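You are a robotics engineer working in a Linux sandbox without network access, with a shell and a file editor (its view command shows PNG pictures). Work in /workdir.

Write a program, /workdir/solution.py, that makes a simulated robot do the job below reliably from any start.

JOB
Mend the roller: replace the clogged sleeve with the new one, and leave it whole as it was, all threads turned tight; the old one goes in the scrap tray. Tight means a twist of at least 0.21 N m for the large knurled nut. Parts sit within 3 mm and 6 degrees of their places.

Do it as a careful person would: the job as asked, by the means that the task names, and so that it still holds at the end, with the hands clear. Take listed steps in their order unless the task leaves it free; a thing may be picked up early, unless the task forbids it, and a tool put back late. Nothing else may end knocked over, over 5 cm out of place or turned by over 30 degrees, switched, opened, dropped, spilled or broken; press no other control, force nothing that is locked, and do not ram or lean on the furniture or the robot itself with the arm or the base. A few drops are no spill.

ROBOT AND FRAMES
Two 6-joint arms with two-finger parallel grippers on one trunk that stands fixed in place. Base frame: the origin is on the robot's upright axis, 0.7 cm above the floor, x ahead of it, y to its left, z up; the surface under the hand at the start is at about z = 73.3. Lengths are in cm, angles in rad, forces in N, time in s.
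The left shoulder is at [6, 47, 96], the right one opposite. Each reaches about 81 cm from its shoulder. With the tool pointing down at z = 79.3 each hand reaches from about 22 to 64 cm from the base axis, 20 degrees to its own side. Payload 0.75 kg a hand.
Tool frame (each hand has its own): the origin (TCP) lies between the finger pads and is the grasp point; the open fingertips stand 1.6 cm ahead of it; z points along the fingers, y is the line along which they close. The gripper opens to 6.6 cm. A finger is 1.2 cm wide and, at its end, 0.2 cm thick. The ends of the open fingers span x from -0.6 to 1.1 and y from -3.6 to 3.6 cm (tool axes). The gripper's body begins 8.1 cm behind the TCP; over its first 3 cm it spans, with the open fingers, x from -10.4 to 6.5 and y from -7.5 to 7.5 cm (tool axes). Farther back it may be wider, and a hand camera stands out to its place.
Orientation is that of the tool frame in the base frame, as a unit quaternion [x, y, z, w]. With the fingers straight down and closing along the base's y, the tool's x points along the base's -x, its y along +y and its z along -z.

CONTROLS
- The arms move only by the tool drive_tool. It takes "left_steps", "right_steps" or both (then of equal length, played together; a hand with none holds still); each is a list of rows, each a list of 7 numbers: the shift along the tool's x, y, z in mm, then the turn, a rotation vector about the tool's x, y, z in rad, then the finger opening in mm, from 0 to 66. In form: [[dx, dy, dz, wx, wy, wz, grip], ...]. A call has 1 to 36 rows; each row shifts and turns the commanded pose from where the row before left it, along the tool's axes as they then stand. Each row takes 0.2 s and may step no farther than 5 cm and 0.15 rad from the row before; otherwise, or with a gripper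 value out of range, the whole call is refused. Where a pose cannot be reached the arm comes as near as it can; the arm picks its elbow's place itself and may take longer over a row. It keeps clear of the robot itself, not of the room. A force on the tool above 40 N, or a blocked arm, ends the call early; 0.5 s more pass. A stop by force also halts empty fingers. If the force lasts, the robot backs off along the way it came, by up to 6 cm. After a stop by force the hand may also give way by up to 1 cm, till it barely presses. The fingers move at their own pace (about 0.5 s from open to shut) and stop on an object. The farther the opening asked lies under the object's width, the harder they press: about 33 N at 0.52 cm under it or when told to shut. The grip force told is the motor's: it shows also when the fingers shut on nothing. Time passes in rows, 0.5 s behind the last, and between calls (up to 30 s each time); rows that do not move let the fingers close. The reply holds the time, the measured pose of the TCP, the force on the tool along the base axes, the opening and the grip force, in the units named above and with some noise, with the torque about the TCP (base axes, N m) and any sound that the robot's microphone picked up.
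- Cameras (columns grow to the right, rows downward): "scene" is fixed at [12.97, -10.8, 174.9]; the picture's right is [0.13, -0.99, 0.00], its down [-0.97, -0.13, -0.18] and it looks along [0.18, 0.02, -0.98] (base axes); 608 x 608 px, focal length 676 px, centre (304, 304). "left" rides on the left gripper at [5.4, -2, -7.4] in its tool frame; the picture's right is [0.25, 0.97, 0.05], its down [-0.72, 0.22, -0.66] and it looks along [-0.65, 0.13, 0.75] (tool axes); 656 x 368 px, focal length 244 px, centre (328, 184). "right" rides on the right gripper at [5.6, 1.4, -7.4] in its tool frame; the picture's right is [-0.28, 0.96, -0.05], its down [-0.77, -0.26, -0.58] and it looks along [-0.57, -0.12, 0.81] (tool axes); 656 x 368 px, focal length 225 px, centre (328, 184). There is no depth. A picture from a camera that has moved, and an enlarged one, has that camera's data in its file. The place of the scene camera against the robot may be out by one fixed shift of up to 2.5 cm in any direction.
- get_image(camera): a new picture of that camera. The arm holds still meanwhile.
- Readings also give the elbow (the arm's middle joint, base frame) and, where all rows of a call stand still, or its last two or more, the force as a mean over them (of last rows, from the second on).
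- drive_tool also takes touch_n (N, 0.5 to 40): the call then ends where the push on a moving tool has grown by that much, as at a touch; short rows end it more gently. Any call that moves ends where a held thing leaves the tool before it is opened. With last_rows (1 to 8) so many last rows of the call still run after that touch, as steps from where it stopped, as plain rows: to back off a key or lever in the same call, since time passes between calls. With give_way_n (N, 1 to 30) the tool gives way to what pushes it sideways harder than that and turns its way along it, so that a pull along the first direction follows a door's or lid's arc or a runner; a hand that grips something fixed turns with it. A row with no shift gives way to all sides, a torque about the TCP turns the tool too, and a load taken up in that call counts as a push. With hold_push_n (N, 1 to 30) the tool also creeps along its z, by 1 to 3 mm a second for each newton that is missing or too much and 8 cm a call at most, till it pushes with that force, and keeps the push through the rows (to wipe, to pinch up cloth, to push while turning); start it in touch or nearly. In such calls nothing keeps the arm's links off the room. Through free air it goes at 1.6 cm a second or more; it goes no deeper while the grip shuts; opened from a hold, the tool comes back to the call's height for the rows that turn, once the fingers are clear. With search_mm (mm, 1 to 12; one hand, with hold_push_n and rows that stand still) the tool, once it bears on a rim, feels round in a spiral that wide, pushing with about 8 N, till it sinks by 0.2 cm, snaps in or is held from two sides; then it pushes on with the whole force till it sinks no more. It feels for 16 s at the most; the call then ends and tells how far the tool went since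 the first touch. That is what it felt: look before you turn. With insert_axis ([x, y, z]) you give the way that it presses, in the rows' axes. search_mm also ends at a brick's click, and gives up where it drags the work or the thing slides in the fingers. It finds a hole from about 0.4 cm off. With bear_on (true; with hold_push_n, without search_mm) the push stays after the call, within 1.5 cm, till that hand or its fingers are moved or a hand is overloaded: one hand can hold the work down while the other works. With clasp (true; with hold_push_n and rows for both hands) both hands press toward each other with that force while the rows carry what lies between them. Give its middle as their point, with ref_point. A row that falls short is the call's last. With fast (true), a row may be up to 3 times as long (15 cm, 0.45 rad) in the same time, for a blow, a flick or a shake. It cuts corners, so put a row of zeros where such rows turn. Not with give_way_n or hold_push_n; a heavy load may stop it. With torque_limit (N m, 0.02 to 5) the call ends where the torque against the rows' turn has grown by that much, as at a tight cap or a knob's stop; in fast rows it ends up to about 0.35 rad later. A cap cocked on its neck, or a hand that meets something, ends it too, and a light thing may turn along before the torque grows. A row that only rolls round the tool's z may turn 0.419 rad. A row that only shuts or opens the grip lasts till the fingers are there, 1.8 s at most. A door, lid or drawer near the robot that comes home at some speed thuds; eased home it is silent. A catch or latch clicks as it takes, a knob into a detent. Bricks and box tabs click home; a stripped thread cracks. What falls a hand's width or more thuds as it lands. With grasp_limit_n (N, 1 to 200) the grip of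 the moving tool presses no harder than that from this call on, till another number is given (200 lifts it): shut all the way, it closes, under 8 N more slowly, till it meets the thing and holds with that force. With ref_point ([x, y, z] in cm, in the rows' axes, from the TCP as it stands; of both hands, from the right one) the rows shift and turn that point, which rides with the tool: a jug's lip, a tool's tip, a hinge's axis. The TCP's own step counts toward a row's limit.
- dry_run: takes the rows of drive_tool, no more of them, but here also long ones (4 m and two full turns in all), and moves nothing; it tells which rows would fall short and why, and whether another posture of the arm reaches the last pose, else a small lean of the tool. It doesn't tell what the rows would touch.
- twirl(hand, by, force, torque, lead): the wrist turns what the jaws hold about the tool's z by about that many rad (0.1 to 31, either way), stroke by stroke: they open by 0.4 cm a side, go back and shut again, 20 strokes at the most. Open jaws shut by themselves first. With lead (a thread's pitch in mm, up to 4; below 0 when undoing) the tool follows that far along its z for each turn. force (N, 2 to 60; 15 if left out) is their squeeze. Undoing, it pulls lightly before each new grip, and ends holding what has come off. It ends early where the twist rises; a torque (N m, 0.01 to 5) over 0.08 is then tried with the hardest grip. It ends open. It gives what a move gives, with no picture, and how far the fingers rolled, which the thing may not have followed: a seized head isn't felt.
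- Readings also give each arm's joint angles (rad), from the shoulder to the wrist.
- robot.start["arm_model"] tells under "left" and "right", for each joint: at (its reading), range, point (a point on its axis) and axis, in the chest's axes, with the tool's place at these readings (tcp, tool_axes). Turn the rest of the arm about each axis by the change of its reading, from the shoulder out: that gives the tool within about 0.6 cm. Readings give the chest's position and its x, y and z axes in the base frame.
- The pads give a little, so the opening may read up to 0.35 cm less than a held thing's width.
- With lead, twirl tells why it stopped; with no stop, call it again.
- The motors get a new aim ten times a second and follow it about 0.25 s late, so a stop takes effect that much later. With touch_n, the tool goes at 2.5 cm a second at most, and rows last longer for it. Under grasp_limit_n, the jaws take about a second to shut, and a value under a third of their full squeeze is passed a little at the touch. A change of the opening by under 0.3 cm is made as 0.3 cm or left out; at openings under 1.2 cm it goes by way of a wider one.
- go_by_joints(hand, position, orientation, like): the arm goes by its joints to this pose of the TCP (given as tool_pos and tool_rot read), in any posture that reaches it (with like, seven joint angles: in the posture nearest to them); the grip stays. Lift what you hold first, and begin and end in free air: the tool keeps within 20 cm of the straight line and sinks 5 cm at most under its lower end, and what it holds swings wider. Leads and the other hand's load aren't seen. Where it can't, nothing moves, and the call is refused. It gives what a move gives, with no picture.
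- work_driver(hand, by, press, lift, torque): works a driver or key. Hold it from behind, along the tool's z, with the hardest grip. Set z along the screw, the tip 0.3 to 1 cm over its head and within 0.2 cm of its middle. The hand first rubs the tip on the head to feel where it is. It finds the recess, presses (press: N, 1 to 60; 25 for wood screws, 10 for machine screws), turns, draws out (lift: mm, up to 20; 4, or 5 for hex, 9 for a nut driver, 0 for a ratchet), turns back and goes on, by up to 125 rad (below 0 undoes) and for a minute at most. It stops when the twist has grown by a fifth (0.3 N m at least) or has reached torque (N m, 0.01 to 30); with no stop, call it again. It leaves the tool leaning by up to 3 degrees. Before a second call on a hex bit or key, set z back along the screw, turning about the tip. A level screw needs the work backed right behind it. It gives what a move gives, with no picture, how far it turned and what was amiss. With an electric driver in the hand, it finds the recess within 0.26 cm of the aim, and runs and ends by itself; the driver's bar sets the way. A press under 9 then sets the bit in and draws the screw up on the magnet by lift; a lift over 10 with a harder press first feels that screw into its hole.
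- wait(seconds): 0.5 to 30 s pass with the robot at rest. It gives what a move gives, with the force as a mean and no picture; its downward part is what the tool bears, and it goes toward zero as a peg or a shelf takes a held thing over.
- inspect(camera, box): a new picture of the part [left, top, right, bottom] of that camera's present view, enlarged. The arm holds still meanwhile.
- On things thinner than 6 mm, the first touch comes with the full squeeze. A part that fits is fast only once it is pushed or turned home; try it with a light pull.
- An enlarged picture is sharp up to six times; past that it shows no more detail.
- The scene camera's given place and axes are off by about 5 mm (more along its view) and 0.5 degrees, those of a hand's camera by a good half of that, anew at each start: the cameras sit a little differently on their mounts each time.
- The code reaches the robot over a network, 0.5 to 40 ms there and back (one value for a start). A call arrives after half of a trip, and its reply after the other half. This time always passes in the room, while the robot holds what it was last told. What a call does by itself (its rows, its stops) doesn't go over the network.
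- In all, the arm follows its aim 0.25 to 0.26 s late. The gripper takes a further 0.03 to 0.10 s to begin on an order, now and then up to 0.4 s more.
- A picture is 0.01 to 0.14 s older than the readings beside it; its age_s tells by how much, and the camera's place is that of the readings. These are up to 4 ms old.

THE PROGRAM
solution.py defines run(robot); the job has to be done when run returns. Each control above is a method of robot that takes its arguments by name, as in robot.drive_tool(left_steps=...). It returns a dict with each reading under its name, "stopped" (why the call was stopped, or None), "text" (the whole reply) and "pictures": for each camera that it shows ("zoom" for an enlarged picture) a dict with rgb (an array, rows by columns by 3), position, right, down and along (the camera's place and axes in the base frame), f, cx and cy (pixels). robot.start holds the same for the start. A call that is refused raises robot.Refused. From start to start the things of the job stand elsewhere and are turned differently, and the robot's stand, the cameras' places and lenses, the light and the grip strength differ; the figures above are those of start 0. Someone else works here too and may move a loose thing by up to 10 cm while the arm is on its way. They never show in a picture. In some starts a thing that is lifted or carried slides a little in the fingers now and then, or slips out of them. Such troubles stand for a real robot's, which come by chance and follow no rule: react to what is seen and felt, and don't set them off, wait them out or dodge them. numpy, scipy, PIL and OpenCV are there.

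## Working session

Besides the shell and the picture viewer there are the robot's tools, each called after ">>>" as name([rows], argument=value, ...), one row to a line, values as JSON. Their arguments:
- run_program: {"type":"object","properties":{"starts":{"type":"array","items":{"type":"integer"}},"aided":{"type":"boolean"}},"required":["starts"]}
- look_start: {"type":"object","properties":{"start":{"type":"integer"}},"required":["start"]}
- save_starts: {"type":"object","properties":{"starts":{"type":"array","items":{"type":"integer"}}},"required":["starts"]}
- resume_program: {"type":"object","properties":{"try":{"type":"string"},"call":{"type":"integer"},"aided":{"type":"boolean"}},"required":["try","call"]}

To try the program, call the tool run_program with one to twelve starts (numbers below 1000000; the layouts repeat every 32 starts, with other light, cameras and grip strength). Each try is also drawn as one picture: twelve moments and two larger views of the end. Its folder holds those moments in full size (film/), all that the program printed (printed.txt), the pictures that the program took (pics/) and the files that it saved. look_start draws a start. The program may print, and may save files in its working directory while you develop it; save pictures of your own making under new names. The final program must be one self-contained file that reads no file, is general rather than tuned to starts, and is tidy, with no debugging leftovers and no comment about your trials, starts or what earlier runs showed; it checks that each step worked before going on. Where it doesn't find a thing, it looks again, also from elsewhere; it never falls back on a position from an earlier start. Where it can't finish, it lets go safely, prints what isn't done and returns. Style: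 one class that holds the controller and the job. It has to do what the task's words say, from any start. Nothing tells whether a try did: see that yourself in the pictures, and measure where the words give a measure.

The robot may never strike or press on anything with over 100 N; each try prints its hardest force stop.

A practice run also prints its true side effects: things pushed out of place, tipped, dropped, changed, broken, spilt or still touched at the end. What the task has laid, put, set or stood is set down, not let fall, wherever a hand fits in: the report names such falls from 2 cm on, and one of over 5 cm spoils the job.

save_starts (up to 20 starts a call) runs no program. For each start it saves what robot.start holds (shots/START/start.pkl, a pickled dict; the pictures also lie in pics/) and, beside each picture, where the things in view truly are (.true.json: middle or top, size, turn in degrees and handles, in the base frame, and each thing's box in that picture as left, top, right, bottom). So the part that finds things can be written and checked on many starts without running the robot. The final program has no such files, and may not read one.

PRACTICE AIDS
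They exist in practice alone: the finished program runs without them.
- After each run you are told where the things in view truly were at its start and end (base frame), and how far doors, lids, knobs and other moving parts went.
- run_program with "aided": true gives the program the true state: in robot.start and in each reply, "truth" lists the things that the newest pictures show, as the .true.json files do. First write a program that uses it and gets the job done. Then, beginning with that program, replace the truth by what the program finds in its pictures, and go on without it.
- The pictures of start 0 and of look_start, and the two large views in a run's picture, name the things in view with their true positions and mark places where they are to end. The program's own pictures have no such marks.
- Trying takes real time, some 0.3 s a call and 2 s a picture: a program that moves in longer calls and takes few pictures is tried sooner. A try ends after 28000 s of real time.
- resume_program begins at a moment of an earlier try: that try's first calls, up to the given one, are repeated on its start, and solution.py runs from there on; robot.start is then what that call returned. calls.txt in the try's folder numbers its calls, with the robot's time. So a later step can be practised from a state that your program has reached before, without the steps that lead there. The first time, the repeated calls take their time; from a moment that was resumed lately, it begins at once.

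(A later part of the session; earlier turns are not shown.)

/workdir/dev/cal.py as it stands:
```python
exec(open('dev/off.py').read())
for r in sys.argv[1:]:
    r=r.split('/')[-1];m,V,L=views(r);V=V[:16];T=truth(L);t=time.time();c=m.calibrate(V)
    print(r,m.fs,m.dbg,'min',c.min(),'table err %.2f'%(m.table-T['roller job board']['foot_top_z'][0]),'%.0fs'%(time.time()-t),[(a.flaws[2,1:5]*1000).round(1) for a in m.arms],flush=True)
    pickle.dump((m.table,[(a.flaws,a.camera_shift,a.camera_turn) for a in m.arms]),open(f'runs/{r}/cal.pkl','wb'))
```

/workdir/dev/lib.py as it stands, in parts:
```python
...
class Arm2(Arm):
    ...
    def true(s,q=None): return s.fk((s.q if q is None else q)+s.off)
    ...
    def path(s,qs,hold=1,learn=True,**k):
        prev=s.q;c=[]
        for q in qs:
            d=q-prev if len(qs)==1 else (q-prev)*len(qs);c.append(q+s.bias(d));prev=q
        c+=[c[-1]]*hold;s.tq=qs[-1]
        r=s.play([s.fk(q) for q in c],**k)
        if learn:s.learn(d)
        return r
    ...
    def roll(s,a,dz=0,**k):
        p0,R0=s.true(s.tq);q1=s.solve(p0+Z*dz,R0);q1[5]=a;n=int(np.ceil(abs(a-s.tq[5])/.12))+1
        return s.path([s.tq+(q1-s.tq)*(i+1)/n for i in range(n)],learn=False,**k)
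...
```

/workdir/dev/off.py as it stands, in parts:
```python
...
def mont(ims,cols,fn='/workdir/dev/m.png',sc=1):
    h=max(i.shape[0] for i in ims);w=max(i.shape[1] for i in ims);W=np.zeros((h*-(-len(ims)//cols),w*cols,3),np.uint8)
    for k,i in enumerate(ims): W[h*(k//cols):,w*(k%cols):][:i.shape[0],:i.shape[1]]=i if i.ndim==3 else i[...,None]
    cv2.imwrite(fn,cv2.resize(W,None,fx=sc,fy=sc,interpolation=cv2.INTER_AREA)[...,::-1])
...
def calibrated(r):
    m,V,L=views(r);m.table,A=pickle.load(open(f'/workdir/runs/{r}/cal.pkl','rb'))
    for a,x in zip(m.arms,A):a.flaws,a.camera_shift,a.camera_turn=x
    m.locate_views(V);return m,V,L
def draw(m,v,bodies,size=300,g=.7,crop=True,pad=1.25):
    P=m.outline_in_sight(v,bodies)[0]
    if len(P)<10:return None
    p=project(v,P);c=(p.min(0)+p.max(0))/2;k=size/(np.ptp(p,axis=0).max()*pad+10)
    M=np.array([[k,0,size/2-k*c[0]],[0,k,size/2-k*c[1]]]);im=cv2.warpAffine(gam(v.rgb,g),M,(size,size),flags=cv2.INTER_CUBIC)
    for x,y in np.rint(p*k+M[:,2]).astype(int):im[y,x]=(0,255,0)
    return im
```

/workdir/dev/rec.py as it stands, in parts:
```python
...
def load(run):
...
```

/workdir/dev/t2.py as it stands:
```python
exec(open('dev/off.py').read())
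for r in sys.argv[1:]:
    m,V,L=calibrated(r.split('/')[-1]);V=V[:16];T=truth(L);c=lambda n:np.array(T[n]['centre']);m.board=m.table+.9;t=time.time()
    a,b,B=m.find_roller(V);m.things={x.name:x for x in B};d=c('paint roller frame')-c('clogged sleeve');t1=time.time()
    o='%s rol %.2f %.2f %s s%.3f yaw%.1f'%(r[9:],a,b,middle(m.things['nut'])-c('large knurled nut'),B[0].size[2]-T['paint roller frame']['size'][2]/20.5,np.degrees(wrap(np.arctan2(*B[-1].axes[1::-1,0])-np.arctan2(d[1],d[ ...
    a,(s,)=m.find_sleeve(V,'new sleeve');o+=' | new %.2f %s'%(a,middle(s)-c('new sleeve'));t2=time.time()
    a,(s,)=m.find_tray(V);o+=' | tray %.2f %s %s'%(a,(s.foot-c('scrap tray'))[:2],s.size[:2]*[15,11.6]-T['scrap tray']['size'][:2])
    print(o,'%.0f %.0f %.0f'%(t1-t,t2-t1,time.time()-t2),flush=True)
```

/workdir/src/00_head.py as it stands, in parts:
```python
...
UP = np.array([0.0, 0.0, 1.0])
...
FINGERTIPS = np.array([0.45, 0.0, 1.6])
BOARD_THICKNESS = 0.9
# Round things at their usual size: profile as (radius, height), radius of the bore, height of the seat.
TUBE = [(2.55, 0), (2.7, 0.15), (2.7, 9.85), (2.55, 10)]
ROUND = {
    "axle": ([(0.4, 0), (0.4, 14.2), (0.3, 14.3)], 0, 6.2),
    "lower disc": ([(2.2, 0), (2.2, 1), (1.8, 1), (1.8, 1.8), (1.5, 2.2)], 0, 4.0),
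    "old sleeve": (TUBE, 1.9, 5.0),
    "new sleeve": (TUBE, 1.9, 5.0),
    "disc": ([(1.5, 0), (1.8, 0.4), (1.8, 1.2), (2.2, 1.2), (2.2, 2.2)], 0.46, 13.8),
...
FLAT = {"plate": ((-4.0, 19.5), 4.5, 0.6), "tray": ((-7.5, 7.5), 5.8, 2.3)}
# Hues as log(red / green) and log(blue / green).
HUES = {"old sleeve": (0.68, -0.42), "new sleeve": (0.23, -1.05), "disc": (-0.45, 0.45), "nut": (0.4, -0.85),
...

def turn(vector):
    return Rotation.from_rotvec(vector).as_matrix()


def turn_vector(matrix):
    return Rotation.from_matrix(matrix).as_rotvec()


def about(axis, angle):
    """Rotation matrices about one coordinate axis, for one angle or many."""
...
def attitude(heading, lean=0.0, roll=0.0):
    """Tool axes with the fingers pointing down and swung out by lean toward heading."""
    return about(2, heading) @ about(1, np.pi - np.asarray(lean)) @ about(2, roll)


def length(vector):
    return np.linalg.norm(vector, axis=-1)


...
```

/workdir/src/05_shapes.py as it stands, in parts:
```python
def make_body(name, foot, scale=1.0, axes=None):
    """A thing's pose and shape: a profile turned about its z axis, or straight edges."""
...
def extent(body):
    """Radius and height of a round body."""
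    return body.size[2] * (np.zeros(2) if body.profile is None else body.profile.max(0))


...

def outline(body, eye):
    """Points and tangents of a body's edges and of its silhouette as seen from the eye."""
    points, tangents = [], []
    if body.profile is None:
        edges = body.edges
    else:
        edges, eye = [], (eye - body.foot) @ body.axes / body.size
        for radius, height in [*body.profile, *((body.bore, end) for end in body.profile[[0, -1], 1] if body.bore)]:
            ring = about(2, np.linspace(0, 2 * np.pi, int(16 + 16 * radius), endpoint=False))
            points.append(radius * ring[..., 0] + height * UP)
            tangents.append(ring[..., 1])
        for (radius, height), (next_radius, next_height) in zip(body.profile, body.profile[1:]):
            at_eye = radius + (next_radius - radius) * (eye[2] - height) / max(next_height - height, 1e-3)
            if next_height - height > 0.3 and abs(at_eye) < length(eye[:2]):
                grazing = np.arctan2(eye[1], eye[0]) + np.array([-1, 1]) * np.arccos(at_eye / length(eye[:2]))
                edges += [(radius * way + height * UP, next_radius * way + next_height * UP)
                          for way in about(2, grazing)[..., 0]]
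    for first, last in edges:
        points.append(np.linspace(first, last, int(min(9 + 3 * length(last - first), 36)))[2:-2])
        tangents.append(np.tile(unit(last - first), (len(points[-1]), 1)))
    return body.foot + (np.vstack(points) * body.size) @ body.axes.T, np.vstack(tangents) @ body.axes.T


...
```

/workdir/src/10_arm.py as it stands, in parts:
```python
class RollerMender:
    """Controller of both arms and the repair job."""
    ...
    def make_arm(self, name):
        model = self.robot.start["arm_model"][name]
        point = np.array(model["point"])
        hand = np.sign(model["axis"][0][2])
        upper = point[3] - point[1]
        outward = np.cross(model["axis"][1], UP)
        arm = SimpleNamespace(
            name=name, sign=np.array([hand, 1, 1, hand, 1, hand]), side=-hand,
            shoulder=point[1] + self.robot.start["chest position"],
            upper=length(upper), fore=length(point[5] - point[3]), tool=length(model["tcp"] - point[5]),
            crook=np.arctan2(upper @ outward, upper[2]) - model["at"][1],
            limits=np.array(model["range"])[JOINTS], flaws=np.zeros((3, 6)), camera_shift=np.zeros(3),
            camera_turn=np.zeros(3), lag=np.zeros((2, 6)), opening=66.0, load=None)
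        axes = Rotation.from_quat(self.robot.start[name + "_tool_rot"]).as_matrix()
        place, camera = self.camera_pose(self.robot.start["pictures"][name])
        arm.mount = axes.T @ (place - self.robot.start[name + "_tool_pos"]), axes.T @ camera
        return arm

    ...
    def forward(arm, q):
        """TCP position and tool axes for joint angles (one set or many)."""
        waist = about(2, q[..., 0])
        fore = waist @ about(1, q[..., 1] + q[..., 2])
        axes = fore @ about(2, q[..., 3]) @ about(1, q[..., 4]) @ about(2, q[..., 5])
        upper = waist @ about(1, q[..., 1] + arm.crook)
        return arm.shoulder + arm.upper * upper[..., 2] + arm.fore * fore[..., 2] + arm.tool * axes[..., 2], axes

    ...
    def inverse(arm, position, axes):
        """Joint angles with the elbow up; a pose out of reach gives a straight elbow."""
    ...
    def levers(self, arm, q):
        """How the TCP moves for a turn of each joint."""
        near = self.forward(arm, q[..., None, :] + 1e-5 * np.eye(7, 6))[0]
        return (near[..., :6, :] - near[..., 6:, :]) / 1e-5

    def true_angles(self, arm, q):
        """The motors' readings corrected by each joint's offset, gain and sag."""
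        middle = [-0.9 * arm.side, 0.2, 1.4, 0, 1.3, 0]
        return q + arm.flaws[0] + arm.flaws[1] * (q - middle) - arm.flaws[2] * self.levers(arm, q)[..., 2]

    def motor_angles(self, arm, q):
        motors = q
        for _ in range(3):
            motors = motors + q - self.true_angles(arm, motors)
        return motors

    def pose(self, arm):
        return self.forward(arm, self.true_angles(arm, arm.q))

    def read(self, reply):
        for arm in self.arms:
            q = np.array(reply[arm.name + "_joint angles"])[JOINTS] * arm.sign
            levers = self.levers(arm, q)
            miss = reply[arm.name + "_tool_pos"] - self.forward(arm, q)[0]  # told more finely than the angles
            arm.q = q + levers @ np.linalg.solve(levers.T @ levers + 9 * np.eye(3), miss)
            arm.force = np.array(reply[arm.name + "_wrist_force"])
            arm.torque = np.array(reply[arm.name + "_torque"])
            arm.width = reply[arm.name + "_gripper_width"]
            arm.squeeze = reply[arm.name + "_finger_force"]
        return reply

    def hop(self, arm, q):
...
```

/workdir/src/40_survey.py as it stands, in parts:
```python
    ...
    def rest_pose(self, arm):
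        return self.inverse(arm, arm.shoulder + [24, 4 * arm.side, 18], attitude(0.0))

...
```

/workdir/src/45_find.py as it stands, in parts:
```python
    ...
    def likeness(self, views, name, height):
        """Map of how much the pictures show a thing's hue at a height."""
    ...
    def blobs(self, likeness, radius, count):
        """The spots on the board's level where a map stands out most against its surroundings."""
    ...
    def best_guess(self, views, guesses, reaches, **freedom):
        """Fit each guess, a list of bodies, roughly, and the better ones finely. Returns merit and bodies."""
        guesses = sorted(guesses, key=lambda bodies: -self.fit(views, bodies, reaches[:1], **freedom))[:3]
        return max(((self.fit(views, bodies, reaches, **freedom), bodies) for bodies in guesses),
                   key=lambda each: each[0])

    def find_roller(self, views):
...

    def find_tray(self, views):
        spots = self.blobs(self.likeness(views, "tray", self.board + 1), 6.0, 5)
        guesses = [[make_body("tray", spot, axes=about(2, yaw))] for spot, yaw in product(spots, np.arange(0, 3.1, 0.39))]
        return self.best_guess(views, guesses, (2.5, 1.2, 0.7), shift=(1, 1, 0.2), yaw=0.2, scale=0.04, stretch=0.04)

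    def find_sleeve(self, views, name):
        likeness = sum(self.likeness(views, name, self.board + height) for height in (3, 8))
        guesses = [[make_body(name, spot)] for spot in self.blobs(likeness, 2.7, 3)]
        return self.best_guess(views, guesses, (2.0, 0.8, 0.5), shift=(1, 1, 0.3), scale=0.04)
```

View /workdir/dev/m.png

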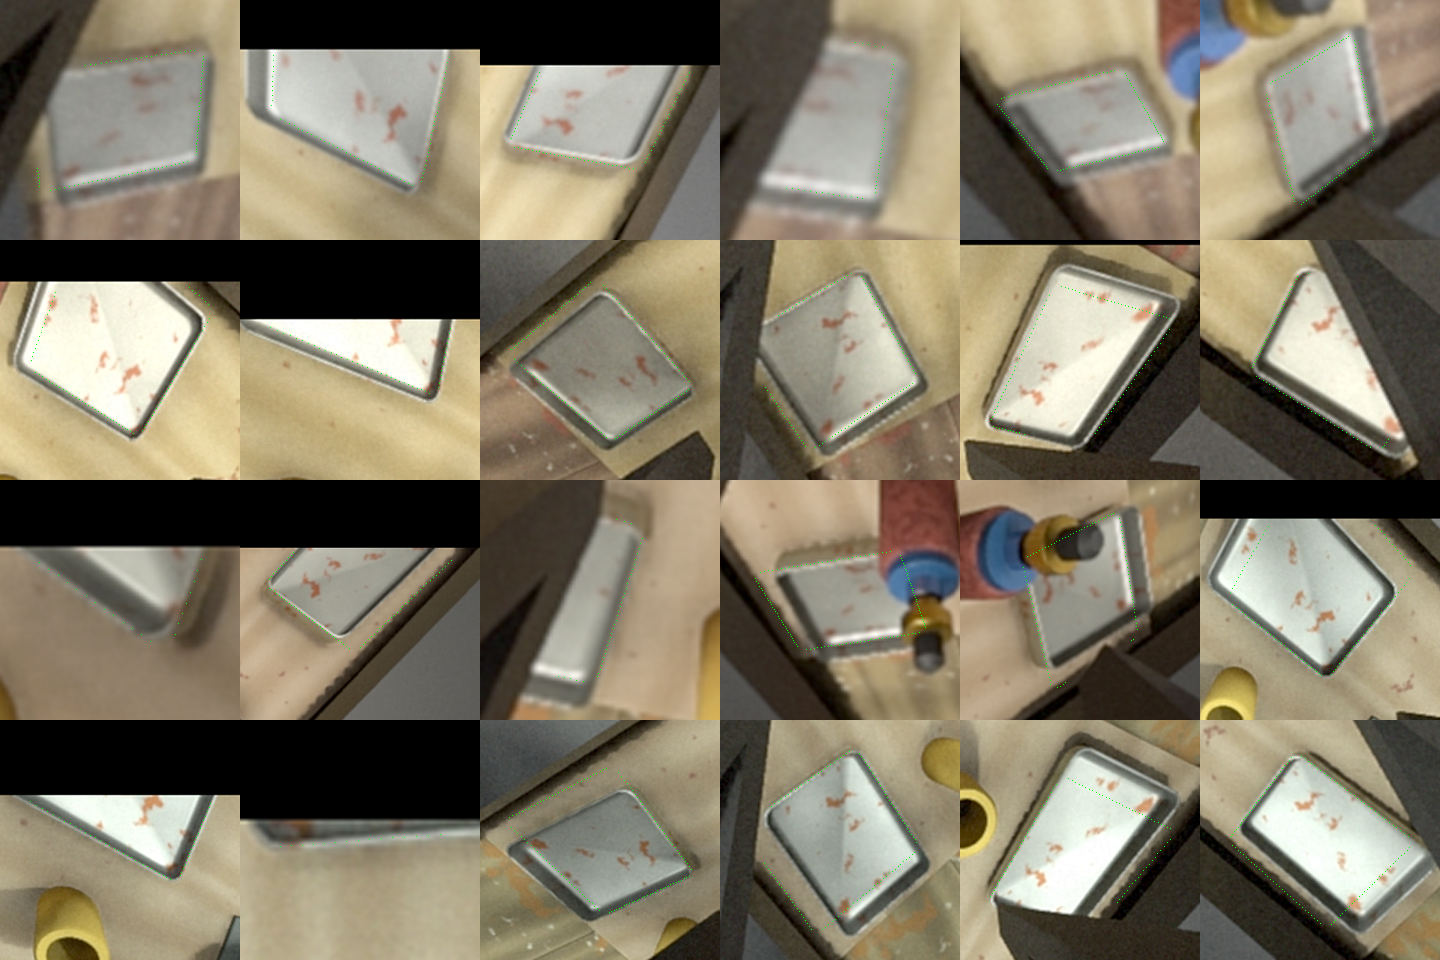

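```bash
cd /workdir && python - <<'E'
import sys;sys.path.insert(0,'dev');from ed import sub
sub('00','''# Oblong things: span along their x, half width, height of the rim.
FLAT = {"plate": ((-4.0, 19.5), 4.5, 0.6), "tray": ((-7.5, 7.5), 5.8, 2.3)}''','''# Oblong things as rectangles: both ends along their x, half width, height.
FLAT = {"plate": [(-4.0, 19.5, 4.5, 0.6)], "tray": [(-7.5, 7.5, 5.8, 2.3), (-7.0, 7.0, 5.3, 0.6)]}''')
sub('05','''        (back, front), side, height = FLAT[name]
        corners = np.array([[back, -side, height], [front, -side, height], [front, side, height], [back, side, height]])
        body.edges = np.stack([corners, np.roll(corners, 1, 0)], 1)
''','''        corners = np.array([[[back, -side, z], [front, -side, z], [front, side, z], [back, side, z]]
                            for back, front, side, z in FLAT[name]])
        body.edges = np.stack([corners, np.roll(corners, 1, 1)], 2).reshape(-1, 2, 3)
''')
sub('45','''self.board + 1), 6.0, 5)''','''self.board + 1), 6.0, 4);spots=list(spots);self.sp=spots''')
sub('45','np.arange(0, 3.1, 0.39)','np.arange(0, 3.1, 0.2)')
sub('45','(2.5, 1.2, 0.7), shift=(1, 1, 0.2), yaw=0.2','(1.3, 0.8, 0.6), shift=(1, 1, 0.1), yaw=0.1')
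sub('45','**freedom))[:3]','**freedom))[:4]')
E
sed -i "s/    print(o,/    print(o,length(np.array(m.sp)-s.foot).round(1),/" dev/t2.py
export OMP_NUM_THREADS=1 OPENBLAS_NUM_THREADS=1; ls -d runs/02[12]* | xargs -P2 -n5 python dev/cal.py | cut -c1-90; ls -d runs/02[12]* | xargs -P2 -n5 python dev/t2.py
```

```text
021_start0 [0.46, 0.49] (4430, 1344, 3283, 0.117) min 76 table err -0.15 14s [array([-0.1,
022_start24 [0.39, 0.46] (3912, 1190, 2649, 0.111) min 114 table err 0.10 15s [array([ 0.1
022_start26 [0.42, 0.46] (4529, 1444, 3075, 0.107) min 82 table err -0.04 15s [array([-0.5
021_start1 [0.5, 0.45] (4589, 1720, 3223, 0.094) min 166 table err -0.28 15s [array([ 0.1,
022_start29 [0.52, 0.53] (5698, 2248, 4252, 0.095) min 200 table err 0.07 14s [array([-0.2
022_start12 [0.54, 0.54] (5765, 1802, 4234, 0.115) min 90 table err -0.23 16s [array([ 0.1
022_start4 [0.41, 0.47] (4797, 2332, 3716, 0.075) min 147 table err -0.20 13s [array([-0.2
022_start15 [0.45, 0.42] (4062, 1091, 2557, 0.117) min 49 table err -0.16 14s [array([-0.1
022_start9 [0.52, 0.49] (6605, 3050, 5254, 0.087) min 239 table err -0.18 16s [array([ 0.3
022_start16 [0.53, 0.58] (5963, 1931, 4603, 0.115) min 93 table err -0.22 17s [array([-0.2
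start24 rol 0.18 0.22 [0.47 0.08 0.16] s-0.013 yaw0.2 | new 0.26 [0.52 0.22 0.2 ] | tray 0.26 [0.49 0.02] [-0.35 -0.44] [ 1.7 40.5 69.7 41.2] 6 3 6
start0 rol 0.20 0.19 [ 0.47 -0.35 -0.19] s-0.002 yaw-0.3 | new 0.24 [ 0.43 -0.58 -0.1 ] | tray 0.16 [ 0.04 -3.62] [-1.08 -0.17] [ 0.5 48.6  6.4 64. ] 6 3 6
start26 rol 0.20 0.21 [-0.31  0.32  0.01] s-0.021 yaw0.3 | new 0.25 [-0.17  0.12  0.16] | tray 0.20 [-0.25 -0.02] [-0.27 -0.41] [ 1.5 56.9  5.7 22.3] 7 3 6
start1 rol 0.23 0.21 [ 0.17 -0.34 -0.29] s-0.007 yaw-0.4 | new 0.24 [ 0.24 -0.24 -0.19] | tray 0.20 [ 1.21 -2.09] [-4.03 -0.13] [ 0.7  6.3 34.9 70.2] 6 3 7
start29 rol 0.23 0.23 [ 0.66 -0.49  0.03] s-0.014 yaw0.1 | new 0.29 [ 0.51 -0.49  0.14] | tray 0.23 [ 0.23 -1.96] [-2.53 -1.28] [ 1.  29.5 35.7 22.5] 6 3 6
start12 rol 0.26 0.22 [-0.26 -0.58 -0.11] s-0.005 yaw-0.1 | new 0.30 [-0.38 -0.89 -0.28] | tray 0.27 [-0.64 -0.75] [-0.03 -0.07] [ 2.3 56.4 61.7 56.8] 6 3 6
start4 rol 0.23 0.18 [-0.1   0.25 -0.11] s-0.009 yaw0.6 | new 0.30 [ 0.12  0.29 -0.11] | tray 0.27 [ 0.08 -0.18] [-0.04 -0.09] [ 1.6 44.5 52.9 65.9] 6 3 6
start15 rol 0.20 0.20 [ 0.79 -0.2  -0.2 ] s-0.015 yaw-0.1 | new 0.26 [ 0.67 -0.41 -0.05] | tray 0.23 [ 0.6  -0.35] [-0.27 -0.31] [ 1.2 25.3 21.1 49.7] 6 3 6
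start9 rol 0.23 0.24 [-0.45 -0.03 -0.3 ] s-0.005 yaw0.2 | new 0.28 [-0.44 -0.04 -0.11] | tray 0.25 [-0.72 -0.51] [-1.06 -0.19] [ 3.  47.6  3.9 81.1] 6 3 6
start16 rol 0.23 0.19 [ 0.17 -0.17 -0.07] s0.002 yaw-0.4 | new 0.34 [ 0.12 -0.36 -0.14] | tray 0.34 [-0.07 -0.32] [-0.1  -0.23] [ 0.9 33.7 38.8 24.3] 5 3 6
```

```bash
cd /workdir && python - <<'E'
import sys;sys.path.insert(0,'dev');from ed import sub
sub('00','''FLAT = {"plate": [(-4.0, 19.5, 4.5, 0.6)], "tray": [(-7.5, 7.5, 5.8, 2.3), (-7.0, 7.0, 5.3, 0.6)]}''','''FLAT = {"plate": (-4.0, 19.5, 4.5, 0.6), "tray": (-7.5, 7.5, 5.8, 2.3)}''')
sub('05','''        corners = np.array([[[back, -side, z], [front, -side, z], [front, side, z], [back, side, z]]
                            for back, front, side, z in FLAT[name]])
        body.edges = np.stack([corners, np.roll(corners, 1, 1)], 2).reshape(-1, 2, 3)
''','''        back, front, side, z = FLAT[name]
        corners = np.array([[back, -side, z], [front, -side, z], [front, side, z], [back, side, z]])
        body.edges = np.stack([corners, np.roll(corners, 1, 0)], 1)
''')
s=open('src/45_find.py').read();i=s.index('    def find_tray');j=s.index('    def find_sleeve')
s=s[:i]+'''    def find_tray(self, views):
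        spots = self.blobs(self.likeness(views, "tray", self.board + 1), 6.0, 4)
        guesses = [[make_body("tray", spot, axes=about(2, yaw))] for spot, yaw in product(spots, np.arange(0, 3.1, 0.39))]
        rough = self.best_guess(views, guesses, (2.5, 1.2, 0.7), shift=(1, 1, 0), yaw=0.2, scale=0.04, stretch=0.04)[1][0]
        guesses = [[make_body("tray", rough.foot + [x, y, 0], axes=about(2, yaw) @ rough.axes)]
                   for x, y, yaw in product(range(-2, 3), range(-2, 3), (0, np.pi / 2))]
        return self.best_guess(views, guesses, (1.1, 0.7, 0.7), shift=(0.5, 0.5, 0.1), yaw=0.02, scale=0.04, stretch=0.04)

'''+s[j:]
open('src/45_find.py','w').write(s)
E
sed -i "s/length(np.array(m.sp)-s.foot).round(1),//" dev/t2.py
export OMP_NUM_THREADS=1 OPENBLAS_NUM_THREADS=1; ls -d runs/02[12]* | xargs -P2 -n5 python dev/t2.py | sed 's/rol.*tray//'
```

```text
start24  0.38 [ 0.52 -0.05] [-0.01 -0.09] 6 3 6
start0  0.34 [ 0.27 -0.5 ] [-0.08 -0.13] 6 3 6
start1  0.30 [-0.04 -0.61] [-0.01  0.01] 6 3 7
start26  0.23 [-1.    0.03] [-0.06 -0.08] 7 3 7
start12  0.37 [-0.62 -0.72] [-0.09 -0.04] 6 3 6
start29  0.37 [ 0.38 -0.41] [-0.09 -0.31] 6 3 6
start4  0.41 [ 0.03 -0.14] [ 0.05 -0.06] 6 3 6
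start15  0.31 [ 0.6  -0.37] [ 0.03 -0.11] 6 3 6
start9  0.38 [-0.72 -0.22] [-0.05 -0.09] 6 3 5
start16  0.43 [-0.11 -0.32] [-0.   -0.01] 5 3 7
```

```bash
cd /workdir && cat > dev/t1.py <<'E'
exec(open('dev/off.py').read())
ROUND['handle']=([(1.0,0),(1.35,1),(1.35,11),(1.0,12)],0,0)
for r in ('022_start16','022_start4'):
    m,V,L=calibrated(r);m.board=m.table+.9;a,b,B=m.find_roller(V);m.things={x.name:x for x in B};p=B[-1];s=p.size[0]
    G=[[make_body('handle',p.foot+p.axes@[x*s,0,z*s],s,p.axes@about(1,np.pi/2))] for x in (6,7,8) for z in range(7,14)]
    a,(h,)=m.best_guess(V,G,(1.2,.6,.5),shift=.6,scale=.03);print(a,(h.foot-p.foot)@p.axes/s,h.size/s)
I=[draw(m,v,B+[h],370,pad=1.05) for v in V];mont([I[i] for i in(2,7,8,11,12,13,14,15)],4)
E
python dev/t1.py
```

```text
0.15853191549933734 [ 8.47 -0.25  9.24] [0.95 0.95 0.95]
0.17500676 [ 8.97 -0.18  9.17] [0.94 0.94 0.94]
```

View /workdir/dev/m.png

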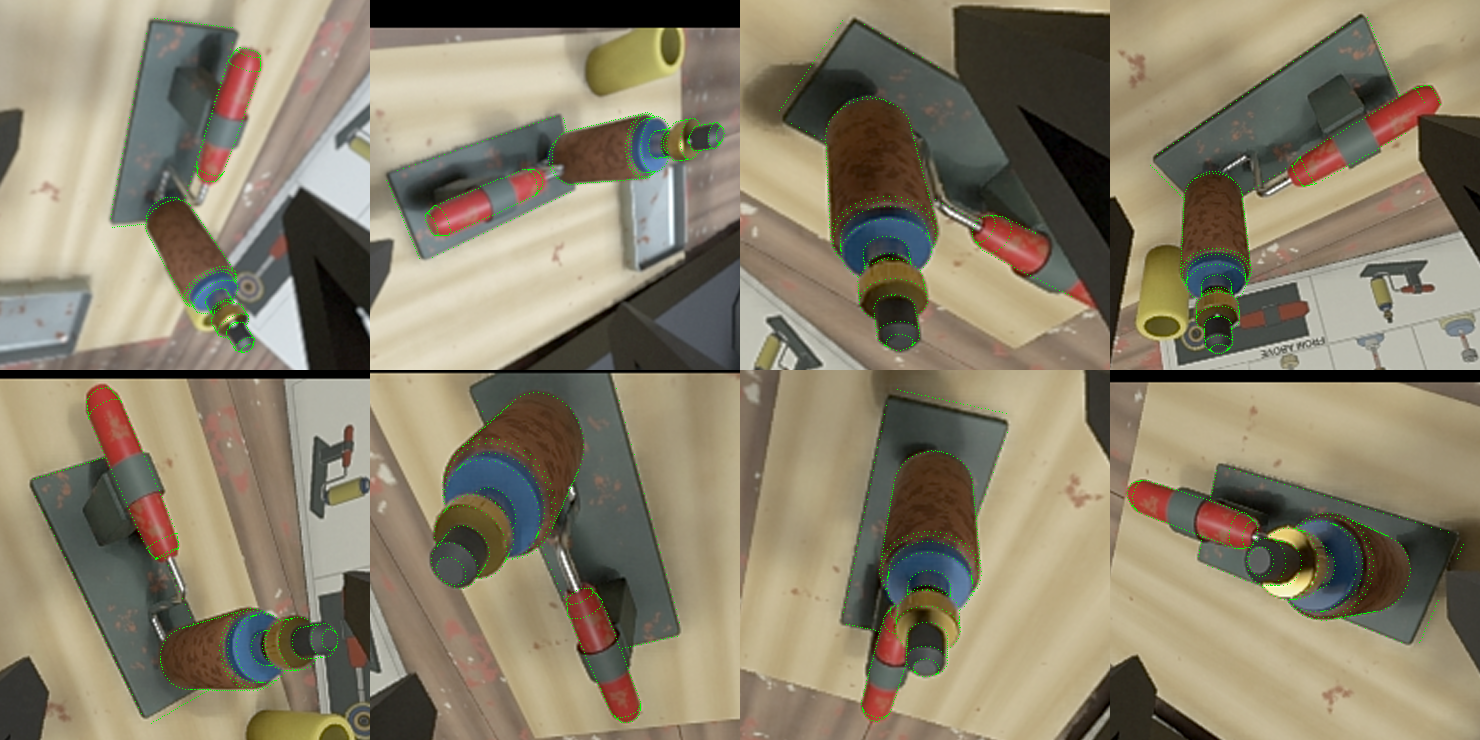

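```bash
cd /workdir && python - <<'E'
import sys;sys.path.insert(0,'dev');from ed import sub
sub('00','(-4.0, 19.5, 4.5, 0.6)','(-3.4, 19.4, 4.5, 0.7)')
sub('00','''BOARD_THICKNESS = 0.9
''','''# Balls that cover a finger and the rest of the hand: x, y, z in tool axes, radius.
FINGER_BALLS = np.array([[0.45, 0.1, 1.0, 0.05], [0.4, 0.6, 0, 0.7], [0.35, 1.2, -1.6, 1.4], [0.2, 1.9, -3.8, 2.2],
                         [0, 2.3, -6.3, 2.9]])
HAND_BALLS = np.array([[0, 5, -10.3, 3.3], [0, -5, -10.3, 3.3], [0, 0, -11, 3.3], [4.7, 1, -8.5, 2.5],
                       [4.7, -1, -8.5, 2.5], [3.5, 0, -11, 3.3], [-4.5, 0, -11, 3.3], [-8, 0, -10.8, 3.7],
                       [-8.5, 0, -13, 3.7], [0, 0, -15, 4.8], [0, 0, -20, 4.8]])
# Joints, from the waist out: stiffness in N cm per rad, and how far the command leads going down and going up.
STIFFNESS = np.array([4300, 26500, 22700, 7800, 3700, 1040])
FRICTION = np.array([[-5, -30, -14, -2, -2, -7], [4, -7, -4, 3, 4, 3]]) * 1e-3
REACH = 59.3
BOARD_THICKNESS = 0.9
''')
sub('00','''# Hues as''','''# Room that they take up, as boxes: middle, half size.
BOXES = {"plate": [((8, 0, 0.4), (11.5, 4.5, 0.4)), ((12.3, 0, 5.8), (8, 1.8, 5.8))], "tray": [((0, 0, 1.2), (7.5, 5.8, 1.2))]}
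# Where a part is gripped: height on the part, and how far that lies ahead of the TCP.
GRIPS = {"cap": (0.95, 1.0), "nut": (1.4, 0.8), "bush": (0.7, 1.1), "disc": (1.75, 1.2), "old sleeve": (7.3, 0.6),
         "new sleeve": (7.3, 0.6)}
# Hues as''')
sub('00','''def turn(vector):''','''def turn(vector):''')
sub('05','''def outline(body, eye):''','''def distance(body, points):
    """How far the points lie outside a body."""
    local = (points - body.foot) @ body.axes / body.size
    if body.profile is None:
        gaps = [np.abs(local - centre) - half for centre, half in BOXES[body.name]]
    else:
        radius, height = body.profile.max(0)
        gaps = [np.stack([length(local[..., :2]) - radius, np.abs(local[..., 2] - height / 2) - height / 2], -1)]
    return np.min([length(gap.clip(0)) + gap.max(-1).clip(None, 0) for gap in gaps], 0)


def outline(body, eye):''')
sub('10','lag=np.zeros((2, 6)), opening=66.0, load=None)','friction=FRICTION.copy(), opening=66.0, load=None, hold=None)')
s=open('src/10_arm.py').read();i=s.index('        return reply\n')
open('src/10_arm.py','w').write(s[:i]+'''            if arm.load:
                position, axes = self.pose(arm)
                arm.load.foot, arm.load.axes = position + axes @ arm.hold[0], axes @ arm.hold[1]
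        return reply

''')
E
cat > src/20_move.py <<'E'
    # ------------------------------------------------------------------ motion

    def after_move(self, arm, reply):
        """Take up a move's readings and make sure that the load is still there."""
        self.read(reply)
        if reply["stopped"]:
            arm.sent = self.forward(arm, arm.q)
        if arm.load and arm.width < 2 * extent(arm.load)[0] - 0.8:
            name, arm.load = arm.load.name, None
            raise RuntimeError(f"the {name} slipped out of the fingers")
        return reply

    def hop(self, arm, q):
        """Go to true joint angles by the joints."""
        motors = self.motor_angles(arm, q) + arm.friction.mean(0)
        arm.sent = position, axes = self.forward(arm, motors)
        reply = self.after_move(arm, self.robot.go_by_joints(
            hand=arm.name, position=position.tolist(), orientation=Rotation.from_matrix(axes).as_quat().tolist(),
            like=np.insert(motors * arm.sign, 2, 0.0).tolist()))
        if reply["stopped"]:
            raise RuntimeError(f"the {arm.name} arm was stopped on its way")

    def play(self, arm, poses, **options):
        """Drive the commanded pose through the given ones."""
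        for first in range(0, len(poses), 36):
            rows, (position, axes) = [], arm.sent
            for goal, goal_axes in poses[first:first + 36]:
                shift, spin = 10 * (goal - position) @ axes, turn_vector(axes.T @ goal_axes)
                shift = np.round(shift / max(1, length(shift) / 48), 1) * (length(shift) > 0.4)
                spin = np.round(spin / max(1, length(spin) / 0.147), 3)
                rows.append(np.r_[shift, spin, arm.opening].tolist())
                position, axes = position + axes @ shift / 10, axes @ turn(spin)
            arm.sent = position, axes
            reply = self.after_move(arm, self.robot.drive_tool(**{arm.name + "_steps": rows}, **options))
            if reply["stopped"]:
                break
        return reply

    def steer(self, arm, position, axes, push=0.0, step=1.5):
        """Go straight to a pose, leading each joint by its friction and pushing up with the given force."""
        start, start_axes = self.pose(arm)
        spin = turn_vector(start_axes.T @ axes)
        shares = np.linspace(0, 1, 2 + int(max(length(position - start) / step, length(spin) / 0.1)))[:, None]
        q = self.motor_angles(arm, self.inverse(arm, start + shares * (position - start), start_axes @ turn(shares * spin)))
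        ways = np.diff(q, axis=0) * (len(q) - 1)
        ways = np.sign(ways) * (np.abs(ways) > 1e-3)
        lead = arm.friction.mean(0) + ways * np.ptp(arm.friction, axis=0) / 2
        commands = q[1:] + lead + push * self.levers(arm, q[1:])[..., 2] / STIFFNESS
        self.play(arm, [self.forward(arm, command) for command in (*commands, commands[-1])])
        return ways[-1], commands[-1] - arm.q

    def settle(self, arm, position, axes, tolerance=0.1):
        """Reach a pose in free air closely, learning the joints' friction on the way."""
        for attempt in range(12):
            ways, lead = self.steer(arm, position, axes)
            arm.friction += 0.5 * (ways == [[-1], [1]]) * (lead - arm.friction)
            arm.friction = np.sort(arm.friction, 0).clip(FRICTION - 0.02, FRICTION + 0.02)
            miss = length((self.pose(arm)[0] - position) * [1, 1, 0.5])
            if miss < tolerance * (1 + attempt / 6):
                break
        if miss > 0.6 + tolerance:
            raise RuntimeError(f"the {arm.name} hand is held up")

    def press(self, arm, position, axes, force, step=0.3):
        """Creep up or down to a pose, pushing with the given force at most. Returns how much is left."""
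        height, push = self.pose(arm)[0][2], 0.0
        way = np.sign(position[2] - height)
        while (left := way * (position[2] - height)) > 0.1 and push <= force:
            self.steer(arm, position - way * max(left - step, 0) * UP, axes, way * push)
            before, height = height, self.pose(arm)[0][2]
            push = push + 2.5 if way * (height - before) < 0.07 else max(push - 2.5, 0)
        return left

    def open_fingers(self, arm, width):
        if arm.squeeze > 2:
            self.steer(arm, *self.pose(arm))
        arm.opening, arm.load = min(10 * width, 66.0), None
        self.play(arm, [arm.sent] * 2, grasp_limit_n=200)

    def shut_fingers(self, arm, part, force=200):
        """Close on a part and make sure that it is between the fingers."""
        arm.opening = 0.0
        for _ in range(6):
            before = arm.width
            self.play(arm, [arm.sent], grasp_limit_n=force)
            if arm.squeeze > 3 and before - arm.width < 0.1:
                break
        if not -0.6 < arm.width - 2 * extent(part)[0] < 0.4:
            raise RuntimeError(f"the fingers missed the {part.name}")

E
cat > src/25_plan.py <<'E'
    # ------------------------------------------------------------------ planning

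    def balls(self, arm, q, width):
        """Centres and radii of balls that cover the hand and the forearm."""
        fingers = [(FINGER_BALLS + [0, width / 2, 0, 0]) * [1, side, 1, 1] for side in (1, -1)]
        hand = np.vstack([*fingers, HAND_BALLS])
        position, axes = self.forward(arm, q)
        centres = position[..., None, :] + hand[:, :3] @ np.swapaxes(axes, -1, -2)
        forearm = (about(2, q[..., 0]) @ about(1, q[..., 1] + q[..., 2]))[..., None, :, 2]
        behind = centres[..., -1:, :] - np.array([[6], [12], [18], [24]]) * forearm
        return np.concatenate([centres, behind], -2), np.r_[hand[:, 3], [4.5] * 4]

    def strain(self, arm, q, width, part=None, carried=False):
        """How near postures come to the arm's limits and to things; each limit that is reached adds one."""
        centres, radii = self.balls(arm, q, width)
        wrist = centres[..., -5, :] - arm.shoulder
        margins = [15 * (np.minimum(q - arm.limits[:, 0], arm.limits[:, 1] - q) - 0.1),
                   np.stack([REACH - length(wrist), length(wrist[..., :2]) / 3 - 6, (wrist[..., 0] - 6) / 2,
                             10 * (q[..., 4] - 0.25), 5 * (1.25 - np.abs(q[..., 3]))], -1)]
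        if carried:
            radius, height = extent(part)
            position, axes = self.forward(arm, q)
            spine = arm.hold[0] + np.linspace(0, height, 4)[:, None] * arm.hold[1][:, 2]
            centres = np.concatenate([centres, position[..., None, :] + spine @ np.swapaxes(axes, -1, -2)], -2)
            radii = np.r_[radii, [radius] * 4]
        other = self.arms[arm is self.arms[0]]
        other_centres, other_radii = self.balls(other, other.q, other.width)
        gaps = [centres[..., 2] - self.board,
                np.min(length(centres[..., None, :] - other_centres[::2]) - other_radii[::2] - 3, -1),
                *(distance(body, centres) for body in self.things.values() if body is not part)]
        margins.append(np.min(gaps, 0) - radii)
        return np.exp(-3 * np.concatenate(margins, -1).clip(-9)).sum(-1) + 0.5 * q[..., 3] ** 2

    @staticmethod
    def hold_of(part, lean, roll=0.0, across=FINGERTIPS[0]):
        """A part's foot and axes in the axes of a tool that grips it with the given lean."""
        height, ahead = GRIPS[part.name]
        axes = attitude(0.0, lean, roll).T
        return np.array([across, 0, ahead]) - axes[:, 2] * height * part.size[2], axes

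    def stance(self, arm, part, hold, foot, rise, axes=np.eye(3)):
        """The best way round for a hand that holds a part at a place and lifts it. Returns strain and tool pose."""
        tool_axes = axes @ about(2, np.linspace(0, 2 * np.pi, 48, endpoint=False)) @ hold[1].T
        positions = foot - tool_axes @ hold[0]
        stops = [positions - 4 * tool_axes[..., 2], positions, positions + rise / 2 * UP, positions + rise * UP]
        strains = self.strain(arm, self.inverse(arm, np.array(stops), tool_axes), self.gape(part), part).max(0)
        best = strains.argmin()
        return strains[best], positions[best], tool_axes[best]

    @staticmethod
    def gape(part):
        return min(2 * extent(part)[0] + 1.6, 6.6)

    def travel(self, arm, goal):
        """Go to joint angles through free air, by way of a detour where things are in the way."""
        start = self.true_angles(arm, arm.q)
        count = 120
        detours = start + self.random.uniform(size=(count, 2, 1)).cumprod(1)[:, ::-1] * (goal - start)
        detours[1:] += self.random.uniform(0, 0.45, (count - 1, 1, 1)) * (
            self.random.normal(size=(count - 1, 2, 6)) * [0.3, 0.4, 0.5, 0, 0.4, 0] + [0, -1, 0.3, 0, 0.5, 0])
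        routes = np.concatenate([np.tile(start, (count, 1, 1)), detours, np.tile(goal, (count, 1, 1))], 1)
        q = np.linspace(routes[:, :-1], routes[:, 1:], 10, axis=2).reshape(count, -1, 6)
        positions = self.forward(arm, q)[0]
        strains = self.strain(arm, q, arm.width, arm.load, bool(arm.load))[:, 1:]
        best = np.argmin(np.sum((0.1 + strains) * length(np.diff(positions, axis=1)), 1))
        route = routes[best] if best else routes[0, ::3]
        for here, there in zip(route, route[1:]):
            way = length(self.forward(arm, there)[0] - self.forward(arm, here)[0])
            for stop in np.linspace(here, there, 2 + int(way / 20))[1:]:
                self.hop(arm, stop)

E
cat > dev/t3.py <<'E'
exec(open('dev/off.py').read())
import json
def world(i):
    m=RollerMender(types.SimpleNamespace(start=pickle.load(open(f'shots/{i}/start.pkl','rb'))));T={}
    for f in glob.glob(f'shots/{i}/pics/*.true.json'):
        J=json.load(open(f));J=J if isinstance(J,list) else next(v for v in J.values() if isinstance(v,list))
        T.update({t['name']:t for t in J})
    c=lambda n:np.array(T[n]['centre']);m.board=T['paint roller frame']['foot_top_z'][0];s=T['paint roller frame']['size'][2]/20.5;b=np.r_[c('clogged sleeve')[:2],m.board];d=c('paint roller frame')-b
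    B=[make_body(n,b+UP*ROUND[n][2]*s,s) for n in ROUND if n!='new sleeve']+[make_body('plate',b,s,about(2,np.arctan2(d[1],d[0]))),make_body('new sleeve',np.r_[c('new sleeve')[:2],m.board],s)]
    if 'scrap tray' in T:B.append(make_body('tray',np.r_[c('scrap tray')[:2],m.board],1,about(2,np.radians(T['scrap tray']['yaw']))))
    m.things={x.name:x for x in B}
    for a in m.arms:a.q=m.rest_pose(a)
    return m,b,s
if __name__=='__main__':
  for i in map(int,sys.argv[1:]):
    m,b,s=world(i);tip=b[2]+20.5*s;o='%2d'%i
    for n in('cap','nut','bush','disc','old sleeve','new sleeve'):
        p=m.things[n];seat=b+UP*ROUND[n][2]*s;E=[(seat,tip+1.5-seat[2])]
        if n=='old sleeve' and 'tray' in m.things:E.append((m.things['tray'].foot+.45*UP,4))
        if n=='new sleeve':E.append((p.foot,4))
        R=min((sum(m.stance(a,p,m.hold_of(p,l,r),*e)[0] for e in E)+l*l*(1 if 'sl' in n else 4)+r/3,a.name[0],l,r) for a in m.arms for l in np.arange(0,1.35,.1) for r in(0,np.pi))
        o+=' | %s %.1f %s %.1f %d'%(n[:4],*R);del m.things[n]
    print(o,flush=True)
E
export OMP_NUM_THREADS=1 OPENBLAS_NUM_THREADS=1; time seq 0 31 | xargs -P2 -n16 python dev/t3.py | sort -n
```

```text
 0 | cap 0.1 r 0.1 0 | nut 0.0 r 0.0 0 | bush 0.3 r 0.0 0 | disc 0.2 r 0.0 0 | old  0.2 r 0.3 0 | new  0.1 r 0.3 0
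 1 | cap 0.2 l 0.2 0 | nut 0.2 l 0.2 0 | bush 0.5 l 0.2 0 | disc 0.4 l 0.2 0 | old  1.2 r 0.8 0 | new  0.2 l 0.3 0
 2 | cap 0.2 l 0.2 0 | nut 0.2 l 0.2 0 | bush 0.5 l 0.2 0 | disc 0.4 l 0.2 0 | old  0.2 r 0.4 0 | new  0.2 r 0.4 0
 3 | cap 0.2 l 0.2 0 | nut 0.2 l 0.2 0 | bush 0.4 l 0.1 0 | disc 0.4 l 0.2 0 | old  0.4 r 0.6 0 | new  0.4 r 0.6 0
 4 | cap 0.1 r 0.0 0 | nut 0.0 r 0.0 0 | bush 0.3 r 0.0 0 | disc 0.2 r 0.0 0 | old  0.2 r 0.3 0 | new  0.2 r 0.3 0
 5 | cap 0.1 l 0.0 0 | nut 0.0 l 0.0 0 | bush 0.4 l 0.0 0 | disc 0.2 l 0.0 0 | old  0.3 l 0.4 0 | new  0.4 l 0.5 0
 6 | cap 0.1 l 0.0 0 | nut 0.0 l 0.0 0 | bush 0.4 l 0.0 0 | disc 0.2 l 0.0 0 | old  0.3 r 0.4 0 | new  0.3 r 0.4 0
 7 | cap 0.2 r 0.2 0 | nut 0.2 r 0.2 0 | bush 0.5 r 0.2 0 | disc 0.4 r 0.2 0 | old  0.2 r 0.4 0 | new  0.2 r 0.4 0
 8 | cap 0.2 l 0.2 0 | nut 0.2 l 0.2 0 | bush 0.4 l 0.1 0 | disc 0.4 l 0.2 0 | old  0.3 r 0.4 0 | new  0.3 r 0.4 0
 9 | cap 0.1 r 0.0 0 | nut 0.0 r 0.0 0 | bush 0.3 r 0.0 0 | disc 0.2 r 0.0 0 | old  0.1 r 0.3 0 | new  0.1 r 0.3 0
10 | cap 0.1 l 0.1 0 | nut 0.1 l 0.1 0 | bush 0.5 l 0.1 0 | disc 0.3 l 0.1 0 | old  0.6 l 0.6 0 | new  2.1 l 0.9 0
11 | cap 0.1 l 0.1 0 | nut 0.1 l 0.1 0 | bush 0.4 l 0.1 0 | disc 0.3 l 0.1 0 | old  0.5 l 0.5 0 | new  0.5 r 0.4 0
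12 | cap 0.1 r 0.1 0 | nut 0.1 r 0.1 0 | bush 0.3 r 0.0 0 | disc 0.2 r 0.1 0 | old  0.2 r 0.3 0 | new  0.1 r 0.3 0
13 | cap 0.2 l 0.2 0 | nut 0.2 l 0.2 0 | bush 0.6 l 0.2 0 | disc 0.4 l 0.2 0 | old  0.6 r 0.7 0 | new  0.7 l 0.6 0
14 | cap 0.2 l 0.2 0 | nut 0.2 l 0.2 0 | bush 0.5 l 0.1 0 | disc 0.4 l 0.2 0 | old  0.5 l 0.6 0 | new  0.8 l 0.7 0
15 | cap 0.3 r 0.2 0 | nut 0.4 r 0.3 0 | bush 0.6 r 0.2 0 | disc 0.6 r 0.3 0 | old  0.4 r 0.4 0 | new  0.4 r 0.4 0
16 | cap 0.2 l 0.2 0 | nut 0.2 l 0.2 0 | bush 0.6 l 0.2 0 | disc 0.4 l 0.2 0 | old  0.7 l 0.6 0 | new  0.7 l 0.6 0
17 | cap 0.1 l 0.0 0 | nut 0.0 l 0.0 0 | bush 0.4 l 0.0 0 | disc 0.3 l 0.0 0 | old  0.6 r 0.7 0 | new  0.6 r 0.7 0
18 | cap 0.1 l 0.1 0 | nut 0.1 l 0.1 0 | bush 0.4 l 0.1 0 | disc 0.3 l 0.1 0 | old  0.3 r 0.5 0 | new  0.3 r 0.5 0
19 | cap 0.1 l 0.1 0 | nut 0.1 l 0.0 0 | bush 0.4 l 0.0 0 | disc 0.3 l 0.0 0 | old  0.6 l 0.5 0 | new  1.0 r 0.8 0
20 | cap 0.2 l 0.2 0 | nut 0.2 l 0.2 0 | bush 0.6 l 0.2 0 | disc 0.4 l 0.2 0 | old  0.6 r 0.6 0 | new  0.6 r 0.6 0
21 | cap 0.2 l 0.2 0 | nut 0.2 l 0.2 0 | bush 0.5 l 0.2 0 | disc 0.4 l 0.2 0 | old  0.2 r 0.4 0 | new  0.2 r 0.4 0
22 | cap 0.1 l 0.0 0 | nut 0.0 l 0.0 0 | bush 0.3 l 0.0 0 | disc 0.2 l 0.0 0 | old  0.3 l 0.5 0 | new  0.2 l 0.3 0
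23 | cap 0.1 l 0.1 0 | nut 0.1 l 0.1 0 | bush 0.4 l 0.1 0 | disc 0.3 l 0.1 0 | old  0.4 l 0.6 0 | new  0.7 r 0.7 0
24 | cap 0.1 l 0.1 0 | nut 0.1 l 0.1 0 | bush 0.4 l 0.0 0 | disc 0.3 l 0.0 0 | old  1.1 r 0.8 0 | new  0.6 l 0.6 0
25 | cap 0.1 l 0.1 0 | nut 0.1 l 0.1 0 | bush 0.4 l 0.1 0 | disc 0.3 l 0.1 0 | old  0.3 l 0.4 0 | new  0.4 l 0.5 0
26 | cap 0.3 l 0.2 0 | nut 0.4 l 0.2 0 | bush 0.6 l 0.2 0 | disc 0.6 l 0.2 0 | old  0.5 r 0.6 0 | new  0.5 r 0.6 0
27 | cap 0.2 l 0.2 0 | nut 0.2 l 0.2 0 | bush 0.4 l 0.2 0 | disc 0.3 l 0.2 0 | old  0.6 r 0.7 0 | new  0.8 r 0.7 0
28 | cap 0.2 l 0.2 0 | nut 0.2 l 0.2 0 | bush 0.5 l 0.1 0 | disc 0.4 l 0.2 0 | old  0.5 r 0.6 0 | new  0.5 r 0.5 0
29 | cap 0.1 l 0.0 0 | nut 0.0 l 0.0 0 | bush 0.3 l 0.0 0 | disc 0.2 l 0.0 0 | old  0.3 l 0.5 0 | new  0.3 r 0.5 0
30 | cap 0.2 l 0.1 0 | nut 0.1 l 0.1 0 | bush 0.5 l 0.1 0 | disc 0.3 l 0.1 0 | old  0.6 r 0.6 0 | new  0.6 r 0.6 0
31 | cap 0.2 l 0.2 0 | nut 0.2 l 0.2 0 | bush 0.5 l 0.2 0 | disc 0.4 l 0.2 0 | old  0.5 r 0.6 0 | new  0.5 l 0.5 0
real	0m54.343s
user	1m38.293s
sys	0m8.075s
```

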